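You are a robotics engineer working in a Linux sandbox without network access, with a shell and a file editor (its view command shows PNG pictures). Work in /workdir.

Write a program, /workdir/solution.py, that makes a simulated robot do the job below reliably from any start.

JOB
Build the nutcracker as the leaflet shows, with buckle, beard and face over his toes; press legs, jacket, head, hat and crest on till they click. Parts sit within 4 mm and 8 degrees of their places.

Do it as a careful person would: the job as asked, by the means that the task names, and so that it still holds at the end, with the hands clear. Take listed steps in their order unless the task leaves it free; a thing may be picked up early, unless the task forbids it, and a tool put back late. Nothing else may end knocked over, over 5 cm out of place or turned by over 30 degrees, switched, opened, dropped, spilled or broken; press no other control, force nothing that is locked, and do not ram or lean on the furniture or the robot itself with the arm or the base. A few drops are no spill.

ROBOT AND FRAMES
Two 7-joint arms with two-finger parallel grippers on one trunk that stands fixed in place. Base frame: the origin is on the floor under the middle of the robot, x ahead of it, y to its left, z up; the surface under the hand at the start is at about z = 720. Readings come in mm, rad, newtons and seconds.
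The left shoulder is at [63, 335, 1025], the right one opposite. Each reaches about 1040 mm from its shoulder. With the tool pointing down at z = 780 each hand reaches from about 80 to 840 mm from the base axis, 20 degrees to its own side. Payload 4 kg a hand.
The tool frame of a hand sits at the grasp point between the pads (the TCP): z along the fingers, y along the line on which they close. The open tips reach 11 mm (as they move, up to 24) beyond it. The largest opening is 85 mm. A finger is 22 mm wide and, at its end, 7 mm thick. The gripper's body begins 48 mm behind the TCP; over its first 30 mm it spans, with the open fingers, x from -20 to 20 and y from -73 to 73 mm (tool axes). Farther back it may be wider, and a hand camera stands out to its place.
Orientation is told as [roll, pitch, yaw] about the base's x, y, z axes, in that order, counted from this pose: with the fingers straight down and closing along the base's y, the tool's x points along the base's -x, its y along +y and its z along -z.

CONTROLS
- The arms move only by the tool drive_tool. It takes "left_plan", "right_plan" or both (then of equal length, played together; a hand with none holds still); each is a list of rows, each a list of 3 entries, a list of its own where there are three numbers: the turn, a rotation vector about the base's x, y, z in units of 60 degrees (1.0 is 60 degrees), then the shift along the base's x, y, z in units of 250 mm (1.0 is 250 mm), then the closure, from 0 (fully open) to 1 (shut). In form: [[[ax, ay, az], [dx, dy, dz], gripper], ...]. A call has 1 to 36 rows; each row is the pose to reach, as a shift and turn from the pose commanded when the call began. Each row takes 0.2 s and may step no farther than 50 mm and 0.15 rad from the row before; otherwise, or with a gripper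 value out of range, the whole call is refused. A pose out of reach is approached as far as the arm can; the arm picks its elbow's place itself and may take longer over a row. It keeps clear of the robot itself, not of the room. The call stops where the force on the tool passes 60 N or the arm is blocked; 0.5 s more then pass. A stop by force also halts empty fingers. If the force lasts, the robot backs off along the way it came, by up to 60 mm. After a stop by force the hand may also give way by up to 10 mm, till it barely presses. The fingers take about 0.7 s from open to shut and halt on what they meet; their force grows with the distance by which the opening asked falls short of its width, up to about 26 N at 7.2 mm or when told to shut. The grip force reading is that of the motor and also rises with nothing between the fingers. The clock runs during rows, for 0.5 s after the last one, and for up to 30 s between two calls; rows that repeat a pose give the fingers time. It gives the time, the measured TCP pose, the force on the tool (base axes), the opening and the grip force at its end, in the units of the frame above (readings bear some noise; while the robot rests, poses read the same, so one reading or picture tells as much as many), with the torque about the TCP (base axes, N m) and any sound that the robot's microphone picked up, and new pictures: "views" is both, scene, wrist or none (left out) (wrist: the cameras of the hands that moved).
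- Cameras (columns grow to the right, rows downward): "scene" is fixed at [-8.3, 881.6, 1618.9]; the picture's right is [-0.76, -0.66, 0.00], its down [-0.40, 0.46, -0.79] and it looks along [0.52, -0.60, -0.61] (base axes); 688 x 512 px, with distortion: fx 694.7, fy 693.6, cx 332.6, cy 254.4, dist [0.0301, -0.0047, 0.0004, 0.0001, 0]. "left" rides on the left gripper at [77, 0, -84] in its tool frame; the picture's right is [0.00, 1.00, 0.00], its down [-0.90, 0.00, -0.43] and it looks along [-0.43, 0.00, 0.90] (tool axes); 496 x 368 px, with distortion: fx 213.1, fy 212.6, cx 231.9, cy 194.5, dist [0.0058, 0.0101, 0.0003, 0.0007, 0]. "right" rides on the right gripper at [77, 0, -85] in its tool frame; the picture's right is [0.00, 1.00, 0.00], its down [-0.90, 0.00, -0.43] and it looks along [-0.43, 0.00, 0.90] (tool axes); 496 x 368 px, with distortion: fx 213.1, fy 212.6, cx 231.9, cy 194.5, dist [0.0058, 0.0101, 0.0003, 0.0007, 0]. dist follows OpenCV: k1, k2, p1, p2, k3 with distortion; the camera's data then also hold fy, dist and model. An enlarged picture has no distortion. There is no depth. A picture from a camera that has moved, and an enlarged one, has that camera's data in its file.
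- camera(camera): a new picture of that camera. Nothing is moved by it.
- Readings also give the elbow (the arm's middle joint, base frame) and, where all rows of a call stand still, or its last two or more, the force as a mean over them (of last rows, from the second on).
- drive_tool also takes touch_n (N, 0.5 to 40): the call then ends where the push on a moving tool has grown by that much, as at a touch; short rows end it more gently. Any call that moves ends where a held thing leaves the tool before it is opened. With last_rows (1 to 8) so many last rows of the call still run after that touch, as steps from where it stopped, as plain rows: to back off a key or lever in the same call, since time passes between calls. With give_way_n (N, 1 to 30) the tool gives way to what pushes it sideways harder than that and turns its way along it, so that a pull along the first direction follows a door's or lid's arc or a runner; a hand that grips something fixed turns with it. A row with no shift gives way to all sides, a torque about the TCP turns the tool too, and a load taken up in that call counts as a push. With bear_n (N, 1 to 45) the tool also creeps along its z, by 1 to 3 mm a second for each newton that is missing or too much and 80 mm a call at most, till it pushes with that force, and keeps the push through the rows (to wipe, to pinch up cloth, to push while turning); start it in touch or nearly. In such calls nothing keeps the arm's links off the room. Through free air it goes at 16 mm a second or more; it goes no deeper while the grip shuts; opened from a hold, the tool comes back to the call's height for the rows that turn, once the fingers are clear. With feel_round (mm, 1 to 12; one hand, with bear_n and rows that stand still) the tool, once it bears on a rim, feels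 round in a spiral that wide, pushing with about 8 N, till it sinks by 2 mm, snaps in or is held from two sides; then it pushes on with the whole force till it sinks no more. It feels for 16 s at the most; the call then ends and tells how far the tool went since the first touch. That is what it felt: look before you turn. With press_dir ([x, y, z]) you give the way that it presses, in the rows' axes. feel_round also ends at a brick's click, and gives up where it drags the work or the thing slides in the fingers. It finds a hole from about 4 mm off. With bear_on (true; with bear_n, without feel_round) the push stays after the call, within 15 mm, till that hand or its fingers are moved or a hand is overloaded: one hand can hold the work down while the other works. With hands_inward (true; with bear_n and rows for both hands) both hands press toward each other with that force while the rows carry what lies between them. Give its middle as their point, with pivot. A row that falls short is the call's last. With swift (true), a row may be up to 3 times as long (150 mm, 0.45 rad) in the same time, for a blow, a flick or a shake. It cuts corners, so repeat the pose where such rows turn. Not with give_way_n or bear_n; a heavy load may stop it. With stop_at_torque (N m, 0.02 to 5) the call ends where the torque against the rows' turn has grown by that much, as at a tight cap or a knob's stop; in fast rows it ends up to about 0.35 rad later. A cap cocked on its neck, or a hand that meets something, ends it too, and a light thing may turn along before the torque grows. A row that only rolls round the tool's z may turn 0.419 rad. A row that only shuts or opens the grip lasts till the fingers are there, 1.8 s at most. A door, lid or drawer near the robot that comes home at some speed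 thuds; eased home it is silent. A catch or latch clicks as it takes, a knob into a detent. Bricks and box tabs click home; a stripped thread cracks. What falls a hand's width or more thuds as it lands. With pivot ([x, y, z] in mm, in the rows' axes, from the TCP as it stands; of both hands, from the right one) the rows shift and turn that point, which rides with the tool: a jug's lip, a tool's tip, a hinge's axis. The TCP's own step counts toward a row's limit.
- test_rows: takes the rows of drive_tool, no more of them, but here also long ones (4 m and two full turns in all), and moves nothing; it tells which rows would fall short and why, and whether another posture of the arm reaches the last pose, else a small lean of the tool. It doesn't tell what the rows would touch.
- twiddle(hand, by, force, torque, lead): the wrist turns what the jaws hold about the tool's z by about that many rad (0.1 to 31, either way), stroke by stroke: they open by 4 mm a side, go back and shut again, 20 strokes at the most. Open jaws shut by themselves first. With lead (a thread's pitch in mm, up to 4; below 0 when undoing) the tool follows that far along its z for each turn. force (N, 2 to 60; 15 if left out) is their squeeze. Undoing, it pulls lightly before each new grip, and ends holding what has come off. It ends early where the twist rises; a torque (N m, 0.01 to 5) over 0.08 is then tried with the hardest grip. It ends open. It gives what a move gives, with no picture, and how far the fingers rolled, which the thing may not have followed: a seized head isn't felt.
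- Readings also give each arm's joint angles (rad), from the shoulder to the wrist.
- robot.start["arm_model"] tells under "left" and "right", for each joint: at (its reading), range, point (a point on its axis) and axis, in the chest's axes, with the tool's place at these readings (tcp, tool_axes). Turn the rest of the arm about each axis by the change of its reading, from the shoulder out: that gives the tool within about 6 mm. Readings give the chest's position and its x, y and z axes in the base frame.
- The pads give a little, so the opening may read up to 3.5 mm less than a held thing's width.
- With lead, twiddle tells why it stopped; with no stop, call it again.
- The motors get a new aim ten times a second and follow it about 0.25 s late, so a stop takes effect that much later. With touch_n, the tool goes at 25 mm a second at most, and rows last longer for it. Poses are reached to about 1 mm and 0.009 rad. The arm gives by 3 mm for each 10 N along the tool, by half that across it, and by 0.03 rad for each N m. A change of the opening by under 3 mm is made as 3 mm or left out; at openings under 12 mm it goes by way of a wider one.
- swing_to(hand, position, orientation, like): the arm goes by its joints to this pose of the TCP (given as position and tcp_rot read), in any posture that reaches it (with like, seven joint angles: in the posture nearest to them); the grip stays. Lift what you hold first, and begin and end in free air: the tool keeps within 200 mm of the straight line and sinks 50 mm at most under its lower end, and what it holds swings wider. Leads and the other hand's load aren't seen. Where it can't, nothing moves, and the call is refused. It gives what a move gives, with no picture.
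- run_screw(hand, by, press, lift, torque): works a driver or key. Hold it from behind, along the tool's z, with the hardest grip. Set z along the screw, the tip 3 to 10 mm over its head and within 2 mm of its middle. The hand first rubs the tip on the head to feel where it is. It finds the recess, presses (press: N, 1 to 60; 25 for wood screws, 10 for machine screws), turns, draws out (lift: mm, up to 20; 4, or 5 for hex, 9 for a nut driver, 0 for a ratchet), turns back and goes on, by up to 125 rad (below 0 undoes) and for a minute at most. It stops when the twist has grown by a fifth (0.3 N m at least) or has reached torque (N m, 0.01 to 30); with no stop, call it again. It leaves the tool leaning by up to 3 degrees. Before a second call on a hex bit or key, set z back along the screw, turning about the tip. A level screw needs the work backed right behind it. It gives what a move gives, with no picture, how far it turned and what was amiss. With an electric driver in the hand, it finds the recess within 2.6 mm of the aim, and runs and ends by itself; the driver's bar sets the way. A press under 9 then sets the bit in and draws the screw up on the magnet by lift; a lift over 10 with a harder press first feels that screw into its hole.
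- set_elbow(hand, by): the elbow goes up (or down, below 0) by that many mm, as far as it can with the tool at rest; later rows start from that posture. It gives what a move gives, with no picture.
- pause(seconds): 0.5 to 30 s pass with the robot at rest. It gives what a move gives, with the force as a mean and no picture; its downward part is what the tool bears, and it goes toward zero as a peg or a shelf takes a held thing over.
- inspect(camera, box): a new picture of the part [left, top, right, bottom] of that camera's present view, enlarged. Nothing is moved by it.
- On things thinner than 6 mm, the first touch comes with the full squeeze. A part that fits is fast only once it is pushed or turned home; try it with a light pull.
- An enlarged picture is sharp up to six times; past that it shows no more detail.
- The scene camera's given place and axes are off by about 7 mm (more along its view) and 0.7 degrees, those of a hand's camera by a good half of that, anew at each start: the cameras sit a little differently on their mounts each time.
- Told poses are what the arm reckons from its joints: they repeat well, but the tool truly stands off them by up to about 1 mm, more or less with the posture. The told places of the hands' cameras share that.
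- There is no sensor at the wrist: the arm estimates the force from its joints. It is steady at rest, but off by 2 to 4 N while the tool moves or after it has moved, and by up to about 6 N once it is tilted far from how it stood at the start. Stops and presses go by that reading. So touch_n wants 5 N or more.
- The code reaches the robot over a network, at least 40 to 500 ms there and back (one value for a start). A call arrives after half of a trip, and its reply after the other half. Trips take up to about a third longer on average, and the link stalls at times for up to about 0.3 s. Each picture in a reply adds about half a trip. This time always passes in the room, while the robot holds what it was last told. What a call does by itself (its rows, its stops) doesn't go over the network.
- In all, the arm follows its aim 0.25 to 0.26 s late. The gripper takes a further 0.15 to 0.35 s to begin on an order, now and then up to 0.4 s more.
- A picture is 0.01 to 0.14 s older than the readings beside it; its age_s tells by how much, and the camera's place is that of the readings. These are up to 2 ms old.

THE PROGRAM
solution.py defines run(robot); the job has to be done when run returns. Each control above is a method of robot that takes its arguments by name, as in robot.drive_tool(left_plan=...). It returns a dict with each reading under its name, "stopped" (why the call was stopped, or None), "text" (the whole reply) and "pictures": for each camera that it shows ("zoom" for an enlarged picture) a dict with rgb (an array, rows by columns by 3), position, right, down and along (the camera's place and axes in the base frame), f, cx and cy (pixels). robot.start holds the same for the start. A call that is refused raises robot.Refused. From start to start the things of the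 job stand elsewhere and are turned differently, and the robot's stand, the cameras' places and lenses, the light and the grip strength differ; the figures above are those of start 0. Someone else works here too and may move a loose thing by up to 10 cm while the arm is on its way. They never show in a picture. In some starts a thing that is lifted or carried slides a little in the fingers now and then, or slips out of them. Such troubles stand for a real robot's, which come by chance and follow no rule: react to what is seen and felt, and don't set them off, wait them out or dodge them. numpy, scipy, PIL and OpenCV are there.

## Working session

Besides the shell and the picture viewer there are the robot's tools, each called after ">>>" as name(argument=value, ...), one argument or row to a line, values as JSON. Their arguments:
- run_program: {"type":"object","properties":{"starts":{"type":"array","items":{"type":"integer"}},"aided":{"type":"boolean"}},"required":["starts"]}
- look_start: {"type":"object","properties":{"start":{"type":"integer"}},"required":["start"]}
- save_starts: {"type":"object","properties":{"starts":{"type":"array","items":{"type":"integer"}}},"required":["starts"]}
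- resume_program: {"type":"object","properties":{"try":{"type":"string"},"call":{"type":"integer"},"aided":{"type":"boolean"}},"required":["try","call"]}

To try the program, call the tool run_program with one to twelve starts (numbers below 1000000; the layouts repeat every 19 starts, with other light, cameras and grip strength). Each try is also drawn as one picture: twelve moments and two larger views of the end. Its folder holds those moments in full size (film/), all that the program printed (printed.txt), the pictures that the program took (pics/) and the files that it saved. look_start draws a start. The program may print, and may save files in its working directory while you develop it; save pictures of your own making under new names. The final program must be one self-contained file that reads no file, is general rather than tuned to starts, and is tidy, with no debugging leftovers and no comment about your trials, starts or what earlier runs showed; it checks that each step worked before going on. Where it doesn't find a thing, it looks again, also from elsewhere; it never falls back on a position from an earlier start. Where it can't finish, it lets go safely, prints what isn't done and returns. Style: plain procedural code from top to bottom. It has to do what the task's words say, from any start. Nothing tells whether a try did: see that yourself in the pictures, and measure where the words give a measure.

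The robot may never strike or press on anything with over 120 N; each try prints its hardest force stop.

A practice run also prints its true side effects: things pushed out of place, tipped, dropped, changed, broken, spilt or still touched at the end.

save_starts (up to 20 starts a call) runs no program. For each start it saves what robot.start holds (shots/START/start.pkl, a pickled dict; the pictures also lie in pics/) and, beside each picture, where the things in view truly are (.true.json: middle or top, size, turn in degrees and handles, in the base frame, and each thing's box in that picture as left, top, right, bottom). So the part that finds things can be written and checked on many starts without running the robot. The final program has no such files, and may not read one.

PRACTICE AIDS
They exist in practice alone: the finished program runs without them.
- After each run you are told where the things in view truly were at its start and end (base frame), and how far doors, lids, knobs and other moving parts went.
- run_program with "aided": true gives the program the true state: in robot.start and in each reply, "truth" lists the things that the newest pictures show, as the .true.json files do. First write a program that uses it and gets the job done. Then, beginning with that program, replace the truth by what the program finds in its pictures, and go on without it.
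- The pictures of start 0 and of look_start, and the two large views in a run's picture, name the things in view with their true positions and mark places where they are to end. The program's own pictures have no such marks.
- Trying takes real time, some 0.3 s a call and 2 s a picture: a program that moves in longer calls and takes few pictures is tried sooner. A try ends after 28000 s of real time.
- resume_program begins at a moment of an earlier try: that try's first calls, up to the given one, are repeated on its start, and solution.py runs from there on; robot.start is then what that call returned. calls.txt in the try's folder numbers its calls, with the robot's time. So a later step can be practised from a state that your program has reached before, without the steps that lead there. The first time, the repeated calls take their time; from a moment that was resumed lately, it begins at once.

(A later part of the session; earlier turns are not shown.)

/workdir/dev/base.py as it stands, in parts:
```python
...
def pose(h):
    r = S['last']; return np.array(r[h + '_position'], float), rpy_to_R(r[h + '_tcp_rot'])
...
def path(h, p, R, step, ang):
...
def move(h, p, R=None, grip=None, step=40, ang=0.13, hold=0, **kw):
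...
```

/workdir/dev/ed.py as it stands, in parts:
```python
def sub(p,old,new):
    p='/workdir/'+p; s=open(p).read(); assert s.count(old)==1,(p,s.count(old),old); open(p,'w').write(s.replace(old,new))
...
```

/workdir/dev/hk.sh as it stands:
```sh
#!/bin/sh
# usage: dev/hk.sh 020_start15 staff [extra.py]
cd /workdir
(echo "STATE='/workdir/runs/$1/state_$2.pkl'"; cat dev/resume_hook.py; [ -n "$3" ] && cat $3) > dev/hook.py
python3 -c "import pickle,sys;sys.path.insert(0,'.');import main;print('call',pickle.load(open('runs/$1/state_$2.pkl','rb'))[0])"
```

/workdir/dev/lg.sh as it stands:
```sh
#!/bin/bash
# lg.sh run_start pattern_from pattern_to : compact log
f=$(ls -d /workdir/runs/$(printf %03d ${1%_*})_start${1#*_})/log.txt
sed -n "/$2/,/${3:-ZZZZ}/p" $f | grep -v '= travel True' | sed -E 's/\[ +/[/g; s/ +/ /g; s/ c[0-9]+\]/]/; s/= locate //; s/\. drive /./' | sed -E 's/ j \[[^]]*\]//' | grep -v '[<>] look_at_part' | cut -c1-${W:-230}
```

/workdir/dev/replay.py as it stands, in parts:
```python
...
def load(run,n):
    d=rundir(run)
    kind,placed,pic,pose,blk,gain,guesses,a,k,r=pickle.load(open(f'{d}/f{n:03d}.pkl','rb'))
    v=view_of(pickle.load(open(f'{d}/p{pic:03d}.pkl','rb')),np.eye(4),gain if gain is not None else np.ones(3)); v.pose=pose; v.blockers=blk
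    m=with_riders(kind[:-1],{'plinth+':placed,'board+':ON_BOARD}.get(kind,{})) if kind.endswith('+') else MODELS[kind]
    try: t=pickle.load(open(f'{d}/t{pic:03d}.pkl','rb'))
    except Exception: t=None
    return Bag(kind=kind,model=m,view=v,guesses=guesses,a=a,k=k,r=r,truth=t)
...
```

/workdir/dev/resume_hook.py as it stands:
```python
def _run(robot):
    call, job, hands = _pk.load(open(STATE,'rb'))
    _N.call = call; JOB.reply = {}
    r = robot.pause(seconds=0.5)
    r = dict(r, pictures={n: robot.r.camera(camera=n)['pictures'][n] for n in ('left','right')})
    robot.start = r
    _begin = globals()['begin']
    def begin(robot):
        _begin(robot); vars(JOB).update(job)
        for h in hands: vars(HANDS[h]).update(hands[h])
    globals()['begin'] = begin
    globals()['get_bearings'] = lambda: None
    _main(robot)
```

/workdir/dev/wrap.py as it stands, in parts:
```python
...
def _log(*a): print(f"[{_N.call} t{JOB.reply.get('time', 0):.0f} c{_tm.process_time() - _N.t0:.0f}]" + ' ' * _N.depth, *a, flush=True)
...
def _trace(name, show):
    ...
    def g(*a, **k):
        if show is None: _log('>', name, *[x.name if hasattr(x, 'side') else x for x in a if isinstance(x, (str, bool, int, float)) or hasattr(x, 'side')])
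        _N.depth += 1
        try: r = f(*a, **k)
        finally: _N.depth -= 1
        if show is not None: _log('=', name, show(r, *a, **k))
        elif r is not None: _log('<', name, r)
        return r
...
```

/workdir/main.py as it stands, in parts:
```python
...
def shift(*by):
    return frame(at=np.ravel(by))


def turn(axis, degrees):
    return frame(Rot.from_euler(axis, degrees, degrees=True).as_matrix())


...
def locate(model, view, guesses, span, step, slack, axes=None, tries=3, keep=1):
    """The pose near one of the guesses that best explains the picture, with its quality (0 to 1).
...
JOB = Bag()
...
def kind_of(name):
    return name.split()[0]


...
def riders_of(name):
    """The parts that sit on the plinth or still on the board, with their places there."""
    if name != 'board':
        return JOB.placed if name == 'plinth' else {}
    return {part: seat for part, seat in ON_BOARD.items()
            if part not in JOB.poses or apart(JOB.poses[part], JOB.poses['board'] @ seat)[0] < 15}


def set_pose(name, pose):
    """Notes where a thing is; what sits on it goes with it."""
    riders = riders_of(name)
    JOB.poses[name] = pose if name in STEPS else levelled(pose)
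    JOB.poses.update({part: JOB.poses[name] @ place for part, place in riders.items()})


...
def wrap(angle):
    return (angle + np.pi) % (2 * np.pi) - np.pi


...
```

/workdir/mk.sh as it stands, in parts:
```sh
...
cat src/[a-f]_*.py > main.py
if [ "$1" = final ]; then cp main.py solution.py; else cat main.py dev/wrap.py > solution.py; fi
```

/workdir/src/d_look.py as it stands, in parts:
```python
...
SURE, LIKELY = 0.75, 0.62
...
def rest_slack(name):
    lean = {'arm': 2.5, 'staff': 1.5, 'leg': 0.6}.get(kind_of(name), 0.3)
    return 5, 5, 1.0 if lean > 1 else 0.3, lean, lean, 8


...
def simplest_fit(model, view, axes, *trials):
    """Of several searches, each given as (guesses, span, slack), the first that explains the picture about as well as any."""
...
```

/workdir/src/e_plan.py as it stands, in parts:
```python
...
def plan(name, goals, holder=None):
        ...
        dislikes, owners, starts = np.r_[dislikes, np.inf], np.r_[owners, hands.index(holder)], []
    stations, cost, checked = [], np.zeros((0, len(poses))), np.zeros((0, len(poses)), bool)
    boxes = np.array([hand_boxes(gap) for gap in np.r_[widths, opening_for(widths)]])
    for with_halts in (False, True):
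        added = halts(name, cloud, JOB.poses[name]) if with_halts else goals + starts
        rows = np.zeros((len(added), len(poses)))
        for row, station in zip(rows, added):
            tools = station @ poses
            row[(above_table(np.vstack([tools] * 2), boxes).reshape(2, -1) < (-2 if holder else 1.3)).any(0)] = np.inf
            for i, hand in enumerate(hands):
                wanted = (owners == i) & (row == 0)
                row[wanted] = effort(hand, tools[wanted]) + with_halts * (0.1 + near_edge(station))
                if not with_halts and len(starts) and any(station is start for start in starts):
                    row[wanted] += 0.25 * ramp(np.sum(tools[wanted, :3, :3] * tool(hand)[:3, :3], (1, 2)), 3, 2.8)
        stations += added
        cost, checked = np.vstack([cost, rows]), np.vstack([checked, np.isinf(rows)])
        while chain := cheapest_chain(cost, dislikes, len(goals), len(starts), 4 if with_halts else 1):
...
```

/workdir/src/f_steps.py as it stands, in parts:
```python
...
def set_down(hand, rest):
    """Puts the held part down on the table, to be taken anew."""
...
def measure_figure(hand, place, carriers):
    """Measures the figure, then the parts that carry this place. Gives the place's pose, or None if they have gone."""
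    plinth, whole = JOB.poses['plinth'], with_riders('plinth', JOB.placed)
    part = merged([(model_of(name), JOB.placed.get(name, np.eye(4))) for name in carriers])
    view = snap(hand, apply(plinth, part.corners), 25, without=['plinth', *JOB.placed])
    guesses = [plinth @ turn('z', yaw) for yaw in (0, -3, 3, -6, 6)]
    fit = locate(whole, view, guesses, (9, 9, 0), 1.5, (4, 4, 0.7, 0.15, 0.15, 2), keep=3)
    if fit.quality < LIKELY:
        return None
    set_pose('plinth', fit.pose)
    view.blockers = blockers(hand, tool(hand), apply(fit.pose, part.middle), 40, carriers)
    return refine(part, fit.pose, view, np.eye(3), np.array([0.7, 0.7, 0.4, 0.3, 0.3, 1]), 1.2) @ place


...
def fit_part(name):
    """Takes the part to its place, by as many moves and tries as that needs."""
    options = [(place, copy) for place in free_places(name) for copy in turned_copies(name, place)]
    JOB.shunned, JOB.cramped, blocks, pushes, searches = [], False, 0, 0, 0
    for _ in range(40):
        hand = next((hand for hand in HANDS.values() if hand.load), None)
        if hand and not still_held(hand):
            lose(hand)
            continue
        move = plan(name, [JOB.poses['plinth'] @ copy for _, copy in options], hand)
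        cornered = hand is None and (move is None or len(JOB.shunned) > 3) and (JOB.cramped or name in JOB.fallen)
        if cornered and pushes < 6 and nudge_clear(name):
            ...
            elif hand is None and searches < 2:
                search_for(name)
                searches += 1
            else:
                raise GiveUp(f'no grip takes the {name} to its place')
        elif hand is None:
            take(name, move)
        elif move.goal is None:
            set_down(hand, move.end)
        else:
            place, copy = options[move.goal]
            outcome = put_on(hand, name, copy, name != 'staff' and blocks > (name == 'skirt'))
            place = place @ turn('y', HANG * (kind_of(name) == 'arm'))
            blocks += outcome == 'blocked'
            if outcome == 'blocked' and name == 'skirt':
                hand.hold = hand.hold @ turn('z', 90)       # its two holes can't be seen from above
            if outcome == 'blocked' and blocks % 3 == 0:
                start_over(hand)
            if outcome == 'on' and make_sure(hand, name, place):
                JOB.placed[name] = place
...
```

View /workdir/runs/052_start420/film.png

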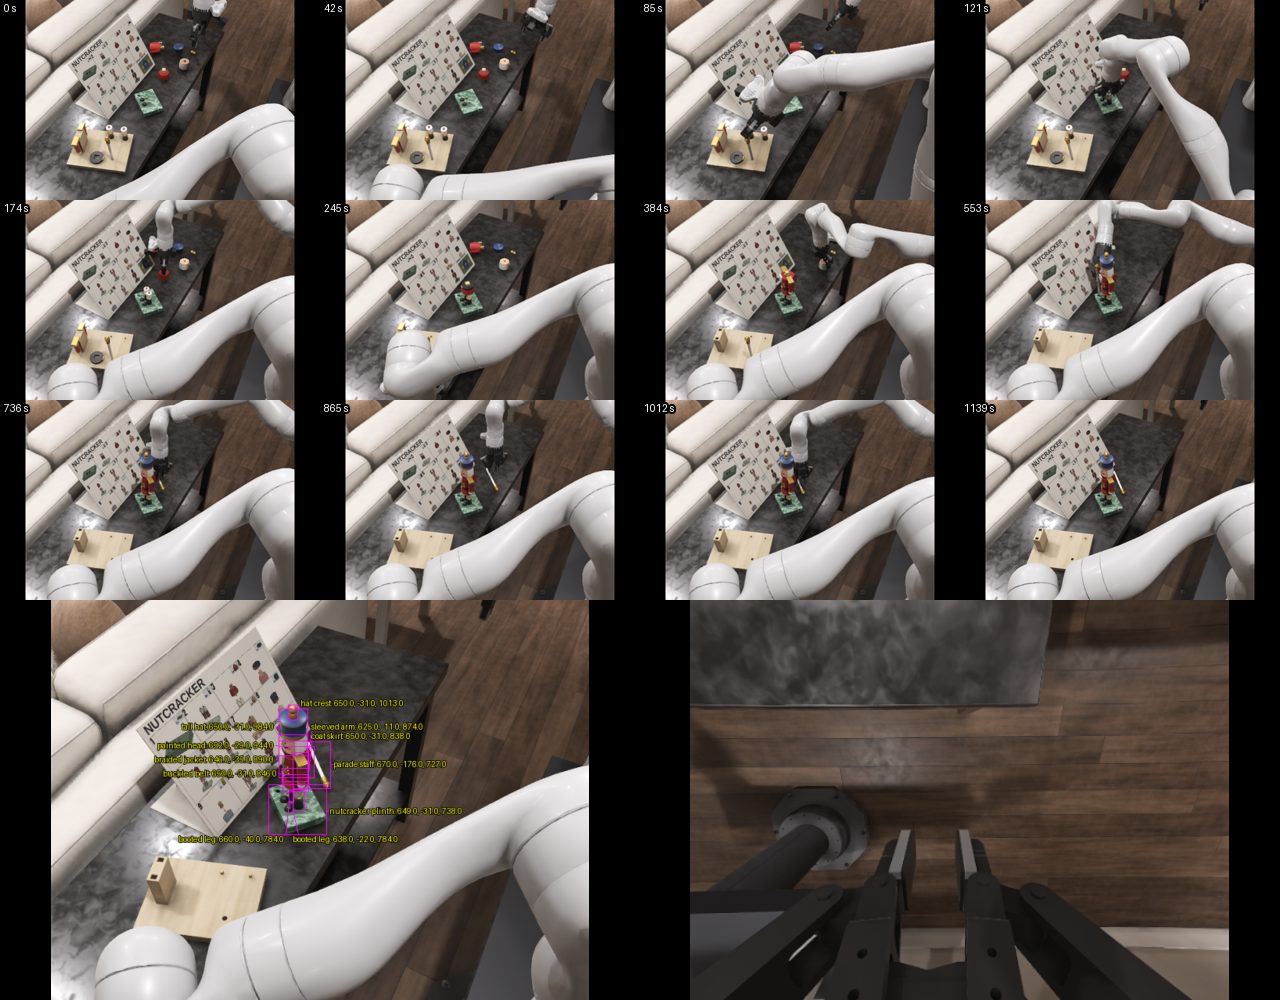

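```bash
cd /workdir && cat > dev/t_fig.py <<'EOF'
import glob,re,sys,collections,numpy as np
S=collections.defaultdict(list)
for log in sorted(sum((glob.glob(f'/workdir/runs/{p}/log.txt') for p in sys.argv[1:]),[])):
    cur=None; L=open(log).read().split('\n')
    for i,l in enumerate(L):
        m=re.search(r'> put_on \w+ (\w+)',l)
        if m: cur=m.group(1)
        if '= measure_figure' in l:
            m=re.search(r'locate f(\d+) .*plinth\+ q(\S+).*ERR \[(.*)\] yaw (\S+)',L[i-1])
            if m: S[cur].append((float(m.group(4)),np.hypot(*map(float,m.group(3).split()[:2])),log.split('/')[-2],m.group(1)))
for k,v in S.items():
    y=np.abs([a[0] for a in v]); d=[a[1] for a in v]
    print(k,len(v),'yaw',np.percentile(y,[50,90,100]),'xy',np.percentile(d,[50,90,100]).round(1),[(a[2],a[3],a[0]) for a in v if abs(a[0])>2][:8])
EOF
python3 dev/t_fig.py '048*' '052*' '03[0-9]*'; W=150 dev/lg.sh 52_418 'fit_part staff' | grep -v -E '\] ?\.[lr] [0-9]+ \[' | tail -22;  W=150 dev/lg.sh 52_423 'fit_part staff' | grep -E 'crest' | tail -4
```

```text
leg 139 yaw [  0.   1. 180.] xy [ 0.9  1.5 54.9] [('034_start115', '40', 180.0), ('034_start115', '47', 180.0), ('038_start300', '52', -21.0), ('038_start302', '47', -101.0)]
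skirt 84 yaw [  0.   1. 180.] xy [0.9 1.3 1.8] [('034_start115', '55', 180.0)]
belt 66 yaw [  0.   1. 180.] xy [1.  1.6 2.7] [('034_start115', '64', 180.0)]
jacket 70 yaw [  0.   1. 180.] xy [0.9 2.1 4.3] [('031_start12', '70', -4.0), ('034_start115', '90', -180.0), ('052_start422', '58', -7.0)]
arm 128 yaw [  0.   1. 180.] xy [1.1 1.7 2.8] [('031_start12', '83', -4.0), ('031_start12', '88', -3.0), ('034_start115', '99', 180.0), ('034_start115', '111', 180.0)]
head 89 yaw [  1.   5. 180.] xy [1.2 2.3 3. ] [('031_start12', '111', -3.0), ('034_start115', '142', 180.0), ('036_start204', '115', 4.0), ('038_start305', '249', 3.0), ('038_start305', '256', 5.0), ('038_start305', '263', 4.0), ('038_start305', '270', 4.0), ('038_start305', '277', 4.0)]
hat 60 yaw [  1.   3. 180.] xy [1.  1.8 3.4] [('031_start12', '123', -3.0), ('034_start115', '151', 180.0), ('036_start201', '120', -3.0), ('038_start301', '173', -4.0), ('048_start411', '117', -3.0), ('052_start418', '111', -4.0), ('052_start422', '94', -3.0)]
crest 60 yaw [  2.   7. 179.] xy [1.6 2.7 7.5] [('030_start8', '189', -6.0), ('031_start12', '139', -6.0), ('031_start13', '117', -3.0), ('031_start14', '130', 7.0), ('034_start115', '163', 179.0), ('034_start116', '118', 6.0), ('034_start118', '146', 8.0), ('034_start129', '116', -6.0)]
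staff 90 yaw [  0. 179. 180.] xy [0.9 2.5 8.7] [('034_start115', '172', 180.0), ('034_start115', '174', 180.0), ('034_start115', '176', 180.0), ('034_start115', '183', 180.0), ('034_start115', '190', 179.0), ('034_start115', '192', 177.0), ('034_start115', '199', 178.0), ('034_start115', '201', 179.0)]
[420 t745] f144 p114 crest q0.00 e0.00 c0.00 n1 [642.1 132.9 997.7][0. 0. 151.1] ERR [0.1 0.9 -1.1] yaw 0 tilt 0/0
[420 t745] f145 p114 crest q0.00 e0.00 c0.00 n1 [642.1 132.9 1001.7][0. 0. 151.1] ERR [0.1 0.9 2.9] yaw 0 tilt 0/0
[423 t750] f146 p115 crest q0.85 e0.81 c0.93 n1 [643.1 133.3 998.7][0. 0. 151.2] ERR [1.1 1.3 -0.1] yaw 0 tilt 0/0
[423 t750] f147 p115 crest q0.85 e0.81 c0.92 n1 [643. 133.7 999.2][-0.2 -0.2 151.3] ERR [1.1 1.7 0.3] yaw 0 tilt 0/0
[423 t750] = look_at_place [643.1 133.3 998.7][0. 0. 151.2] high 1.0 right True
[426 t753] f148 p116 arm q0.95 e0.95 c0.95 n1 [612.2 150.6 909. ][0.2 2.8 151.4] ERR [-0.4 1.7 -0. ] yaw 0 tilt 3/4
[426 t753] = look_at_place [612.2 150.6 909. ][0.2 2.8 151.4] high 1.3 right True
[427 t753] f149 p117 arm q0.00 e0.00 c0.00 n1 [670.8 117.1 907.7][0. 3. -28.9] ERR [-0.8 0.9 -1.3] yaw 0 tilt 3/4
[427 t753] f150 p117 arm q0.00 e0.00 c0.00 n1 [670.8 117.1 911.7][0. 3. -28.9] ERR [-0.8 0.9 2.7] yaw 0 tilt 3/4
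[428 t753] f151 p118 arm q0.00 e0.00 c0.00 n1 [670.8 117.1 907.7][0. 3. -28.9] ERR [-0.8 0.9 -1.3] yaw 0 tilt 3/4
[428 t753] f152 p118 arm q0.00 e0.00 c0.00 n1 [670.8 117.1 911.7][0. 3. -28.9] ERR [-0.8 0.9 2.7] yaw 0 tilt 3/4
[429 t753] f153 p119 arm q0.00 e0.00 c0.00 n1 [670.8 117.1 907.7][0. 3. -28.9] ERR [-0.8 0.9 -1.3] yaw 0 tilt 3/4
[429 t753] f154 p119 arm q0.00 e0.00 c0.00 n1 [670.8 117.1 911.7][0. 3. -28.9] ERR [-0.8 0.9 2.7] yaw 0 tilt 3/4
[429 t753] = look_at_place None
[429 t753] > park left
[435 t764] f155 p120 arm q0.88 e0.84 c0.94 n1 [671.4 115.3 910.7][-0.9 2.8 -31.6] ERR [-0.4 -1.3 1.7] yaw -3 tilt 3/4
[438 t767] f156 p121 arm q0.88 e0.86 c0.92 n1 [671. 115.5 910.4][-1.5 3.3 -29.6] ERR [-1.2 -1.3 1.4] yaw -1 tilt 4/4
[441 t770] f157 p122 arm q0.96 e0.95 c0.97 n1 [671.6 115.6 910.8][-0.8 3. -30.1] ERR [-0.3 -0.9 1.8] yaw -1 tilt 3/4
[441 t770] = look_at_place [671.6 115.6 910.8][-0.8 3. -30.1] high 3.1 right False
All parts are on, but these seem out of place: arm 2.
[441 t770] > park left
[443 t772] > park right
[368 t646] f123 p108 crest q0.00 e0.00 c0.00 n1 [654.6 155. 999.8][0. 0. 92.5] ERR [0.6 -0. 0.9] yaw 0 tilt 0/0
[368 t646] f124 p108 crest q0.00 e0.00 c0.00 n1 [654.6 155. 1003.8][0. 0. 92.5] ERR [0.6 -0. 4.9] yaw 0 tilt 0/0
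[371 t651] f125 p109 crest q0.85 e0.81 c0.92 n1 [654.6 154.2 1000.1][0.1 -0.3 92.4] ERR [0.6 -0.9 1.2] yaw 0 tilt 0/0
[371 t651] f126 p109 crest q0.85 e0.81 c0.91 n1 [654.6 154.3 1000. ][0.2 -0.5 93. ] ERR [0.6 -0.8 1.1] yaw 0 tilt 1/0
```

```bash
cd /workdir && cat > dev/t_fig2.py <<'EOF'
import sys,re,collections; sys.path.insert(0,'/workdir/dev')
from replay import *
S=collections.defaultdict(list); rng=np.random.default_rng(1)
def yaw(p): return np.degrees(np.arctan2(p[1,0],p[0,0]))
for log in sorted(sum((glob.glob(f'/workdir/runs/{p}/log.txt') for p in sys.argv[1:]),[])):
    run=log.split('/')[-2]; run=run[:3]+'_'+run[9:]; L=open(log).read().split('\n'); seen=set()
    for i,l in enumerate(L):
        m=re.search(r'> put_on \w+ (\w+)',l)
        if m: cur=m.group(1)
        if '= measure_figure' in l and cur not in seen:
            seen.add(cur)
            m=re.search(r'locate f(\d+) .*plinth\+',L[i-1])
            f=load(run,int(m.group(1))); t=[t for t in f.truth if t['name'].endswith('plinth')]
            if not t: continue
            t=t[0]; row=[]
            for off in (rng.normal()*0.7,rng.choice([-4,4])):
                g=shift(*f.guesses[0][:2,3],720)@turn('z',t['yaw']+off)
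                gs=[g@turn('z',a) for a in (0,-3,3,-6,6)]
                a=locate(f.model,f.view,gs,*f.a,**f.k)
                b=locate(f.model,f.view,[g],(9,9,0),1.5,(4,4,0.7,0.15,0.15,1))
                row+=[(yaw(x.pose)-t['yaw']+180)%360-180 for x in (a,b)]+[a.quality-b.quality]
            S[cur].append(row)
for k,v in S.items():
    v=np.array(v); out=[]
    for o in (0,3):
        for th in (-1,0.02,0.04,0.06):
            e=np.abs(np.where(v[:,o+2]>th,v[:,o],v[:,o+1])); out.append(f'{np.sqrt(np.mean(e**2)):.1f}/{e.max():.0f}')
        out.append('|')
    print(k,len(v),*out)
EOF
time python3 dev/t_fig2.py '048*' '052*'
```

```text
leg 24 0.6/2 0.5/2 0.5/2 0.5/2 | 0.6/2 0.6/2 0.7/3 0.7/3 |
skirt 24 0.4/1 0.4/1 0.4/1 0.4/1 | 0.4/1 0.4/1 0.4/1 0.4/1 |
belt 24 0.4/1 0.4/1 0.4/1 0.4/1 | 0.4/1 0.5/1 0.5/1 0.5/1 |
jacket 24 1.3/6 1.2/6 1.2/6 0.5/1 | 1.3/4 1.7/4 1.7/4 1.7/4 |
arm 24 0.7/2 0.6/2 0.6/2 0.6/2 | 0.7/2 1.0/4 1.1/4 1.0/4 |
head 24 0.9/4 0.6/1 0.6/1 0.5/1 | 0.7/1 1.0/3 1.0/3 1.4/3 |
hat 23 1.0/2 1.0/2 1.0/2 1.0/2 | 1.2/2 1.4/4 1.9/4 2.0/4 |
crest 23 3.7/9 0.9/3 0.9/3 0.9/3 | 4.7/10 3.7/4 4.0/5 4.0/5 |
staff 23 0.4/1 0.4/1 0.4/1 0.4/1 | 0.5/1 0.6/2 0.9/2 1.2/2 |
real	3m27.513s
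user	3m27.100s
sys	0m0.253s
```

```bash
cd /workdir && cat > /tmp/e3.py <<'EOF'
import sys; sys.path.insert(0,'/workdir/dev')
from ed import *
sub('src/f_steps.py',"""    guesses = [plinth @ turn('z', yaw) for yaw in (0, -3, 3, -6, 6)]
    fit = locate(whole, view, guesses, (9, 9, 0), 1.5, (4, 4, 0.7, 0.15, 0.15, 2), keep=3)
    if fit.quality < LIKELY:
        return None
    set_pose('plinth', fit.pose)
""","""    fit = simplest_fit(whole, view, None, ([plinth], (9, 9, 0), (4, 4, 0.7, 0.15, 0.15, 1)),
                       ([plinth @ turn('z', yaw) for yaw in (0, -3, 3, -6, 6)], (9, 9, 0), (4, 4, 0.7, 0.15, 0.15, 2)))
    if fit.quality < LIKELY:
        return None
    set_pose('plinth', shift(0, 0, JOB.table - fit.pose[2, 3]) @ fit.pose)
""")
sub('src/d_look.py',"lean = {'arm': 2.5, 'staff': 1.5, 'leg': 0.6}.get(kind_of(name), 0.3)","lean = {'arm': 2.5, 'staff': 1.5 if name in riders_of('board') else 0.3, 'leg': 0.6}.get(kind_of(name), 0.3)")
sub('src/f_steps.py',"""            set_down(hand, move.end)
""","""            set_down(hand, move.end)
            rests += hand.load is None
            JOB.cramped |= rests > 2
""")
sub('src/f_steps.py',"JOB.shunned, JOB.cramped, blocks, pushes, searches = [], False, 0, 0, 0","JOB.shunned, JOB.cramped, blocks, pushes, searches, rests = [], False, 0, 0, 0, 0")
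sub('src/e_plan.py',"< (-2 if holder else 1.3)).any(0)","< (-2 if holder else 0 if JOB.cramped else 1.3)).any(0)")
sub('dev/wrap.py',"elif r is not None: _log('<', name, r)","elif r is not None: _log('<', name, getattr(r, 'name', r))")
EOF
python3 /tmp/e3.py && ./mk.sh && python3 dev/pk.py /tmp/a.png 52_415 3 1 p47 p53 p54 p49 p55 p59; sed -n '/^def firm_pieces/,/^def view_of/p' src/b_vision.py src/a_shapes.py | head -50; grep -n "def lying\|def firm_pieces" src/*.py
```

```text
def firm_pieces(kind):
    """The pieces that bear on things; the head's hair gives."""
    return SHAPES[kind][kind == 'head':]


def lying(kind, roll):
    """The poses in which a part can lie along x on the plane z = 0, rolled by so many degrees; the most level first."""
    model, corners = MODELS[kind], np.vstack([rings.reshape(-1, 3) for _, rings in firm_pieces(kind)])
    pitches = np.arange(-20, 80, 0.5)
    poses = [turn('y', 90 + pitch) @ turn('z', roll) for pitch in pitches]
    heights = np.array([-apply(pose, corners - model.skin.mean(0))[:, 2].min() for pose in poses])
    steady = [i for i in np.flatnonzero(heights == minimum_filter(heights, 25)) if 0 < i < len(poses) - 1]
    return [shift(*-apply(poses[i], model.middle * UP)[:2], -apply(poses[i], corners)[:, 2].min()) @ poses[i]
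            for i in sorted(steady, key=lambda i: abs(pitches[i]))]


# ---------------------------------------------------------------- fitting shapes to pictures

def likeness(rgb):
    """How well each pixel agrees with each of the COLOURS, from 0 to 1."""
    hue, sat, val = cv2.split(cv2.cvtColor(np.float32(rgb / 255), cv2.COLOR_RGB2HSV))
    hue = (hue + 60) % 360 - 60

    def band(a, b, c, d):
        return ramp(hue, a, b) * ramp(hue, d, c)

    return np.float32(np.dstack([
        band(-35, -15, 10, 20) * ramp(sat, 0.15, 0.35),
        band(22, 32, 56, 72) * ramp(sat, 0.15, 0.42) * ramp(val, 0.08, 0.2),
        band(12, 25, 55, 80) * ramp(sat, 0.06, 0.16) * ramp(val, 0.15, 0.35),
        band(2, 12, 40, 60) * ramp(sat + 0.1 * ramp(val, 0.7, 0.95), 0.12, 0.22) * ramp(sat, 0.72, 0.55) * ramp(val, 0.1, 0.35),
        band(190, 210, 240, 265) * ramp(sat, 0.13, 0.3),
        band(75, 115, 175, 200) * ramp(sat, 0.04, 0.12),
        ramp(sat, 0.4, 0.2) * ramp(val, 0.1, 0.42),
        ramp(sat * val, 0.17, 0.07) * (1 - 0.5 * ramp(val, 0.35, 0.7))]))


def view_of(picture, eye_error, gain):
src/b_vision.py:21:def firm_pieces(kind):
src/b_vision.py:26:def lying(kind, roll):
```

View /tmp/a.png

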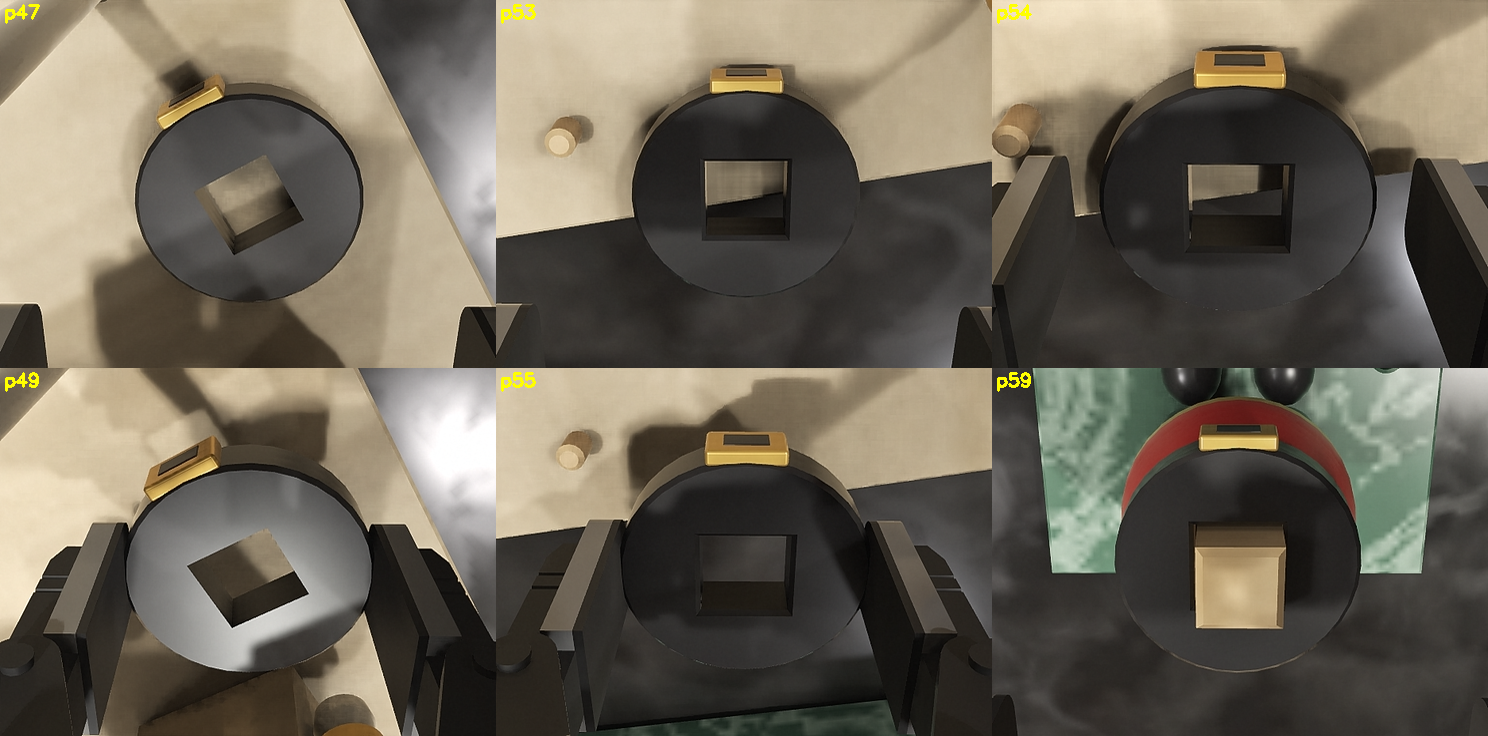

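```bash
cd /workdir && dev/hk.sh 052_start420 staff
```

```text
call 333
```

>>> resume_program(
  try="052_start420",
  call=333,
  aided=true,
)

```text
start 420: the program ran to its end; ended at 680 s after 79 calls; force stops 0; side effects: none; picture: runs/053_start420/film.png
truly, at the start (base frame, mm): nutcracker plinth middle [649.0, -31.0, 738.0], turned 141.0 degrees; coat skirt middle [670.0, -231.0, 746.0], turned 24.0 degrees; buckled belt middle [681.0, 320.0, 746.0], turned -70.0 degrees; sleeved arm middle [774.0, 272.0, 795.0], turned -70.0 degrees; sleeved arm middle [752.0, 331.0, 795.0], turned 110.0 degrees; parade staff middle [628.0, 295.0, 810.0], turned -70.0 degrees; booted leg middle [634.0, 191.0, 780.0], turned -70.0 degrees; booted leg middle [690.0, 211.0, 780.0], turned -70.0 degrees; braided jacket middle [791.0, -387.0, 747.0], turned 75.0 degrees; painted head middle [603.0, -345.0, 746.0], turned -59.0 degrees; tall hat middle [687.0, -443.0, 744.0], turned 168.0 degrees; hat crest middle [605.0, -466.0, 729.0], turned -8.0 degrees; nutcracker leaflet middle [850.0, -78.0, 853.0], turned -91.0 degrees
truly, at the end (base frame, mm): nutcracker plinth middle [649.0, -31.0, 738.0], turned 141.0 degrees; coat skirt middle [650.0, -31.0, 838.0], turned -39.0 degrees; buckled belt middle [650.0, -31.0, 846.0], turned 141.0 degrees; sleeved arm middle [625.0, -11.0, 874.0], turned 140.0 degrees; parade staff middle [703.0, -39.0, 812.0], turned 163.0 degrees; booted leg middle [638.0, -22.0, 784.0], turned -116.0 degrees; booted leg middle [660.0, -40.0, 784.0], turned -71.0 degrees; braided jacket middle [646.0, -35.0, 890.0], turned 140.0 degrees; painted head middle [652.0, -29.0, 944.0], turned 141.0 degrees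; tall hat middle [650.0, -31.0, 984.0], turned 128.0 degrees; hat crest middle [650.0, -31.0, 1013.0], turned -103.0 degrees
The nutcracker is built.
```

```bash
cd /workdir && rm -f dev/hook.py; W=130 dev/lg.sh 53_420 'fit_part staff' | grep -E 'plan|travel|put_on|put_aside'
```

```text
[334 t487] = plan staff right w8.8 lean0 tilt 50 at [618.8 276.9 802.9] goal 22 end [702.6 -42.2 727.2][0. 0. 107.5]
[342 t524] = plan staff right w8.9 lean0 tilt 50 at [708.5 -60.9 805.1] goal 22 end [702.6 -42.2 727.2][0. 0. 107.5]
[342 t524] > put_on right staff False
[345 t533] = travel False right
[345 t533] = plan staff right w8.9 lean0 tilt 50 at [710. -57.8 804.4] goal 22 end [703.3 -39.3 726.5][0. 0. 109.9]
[345 t533] > put_on right staff False
[345 t533] = travel False right
[345 t533] = plan staff right w8.9 lean0 tilt 50 at [710. -57.8 804.4] goal 22 end [703.3 -39.3 726.5][0. 0. 109.9]
[345 t533] > put_on right staff False
[345 t533] = travel False right
[345 t533] = plan None
[345 t533] = plan staff right w8.9 lean0 tilt 50 at [710. -57.8 804.4] goal 22 end [703.3 -39.3 726.5][0. 0. 109.9]
[345 t533] > put_on right staff False
[345 t533] = travel False right
[345 t533] = plan staff right w8.9 lean0 tilt 50 at [710. -57.8 804.4] goal 22 end [703.3 -39.3 726.5][0. 0. 109.9]
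[345 t533] > put_on right staff False
[345 t533] = travel False right
[345 t533] = plan staff right w8.9 lean0 tilt 50 at [710. -57.8 804.4] goal 22 end [703.3 -39.3 726.5][0. 0. 109.9]
[345 t533] > put_on right staff False
[345 t533] = travel False right
[345 t533] = plan None
[345 t533] > put_aside right
[351 t573] < put_aside True
[353 t576] = plan staff right w8.8 lean0 tilt 1 at [658.1 -342.9 747.5] goal None end [680.4 -260.4 724.9]zyz[135. 88.5 0. ]
[360 t592] = plan staff right w8.9 lean0 tilt 2 at [610.2 -190.2 747.6] goal None end [680.4 -260.4 724.9]zyz[135. 88.5 0. ]
[367 t613] = plan staff left w8.8 lean0 tilt 12 at [606.4 -186.4 749. ] goal 8 end [703.3 -39.3 726.5][0. 0. -100.1]
[377 t633] = plan staff left w8.9 lean0 tilt 76 at [707.2 -17.7 832. ] goal 8 end [703.3 -39.3 726.5][0. 0. -100.1]
[377 t633] > put_on left staff False
[396 t666] < put_on on
```

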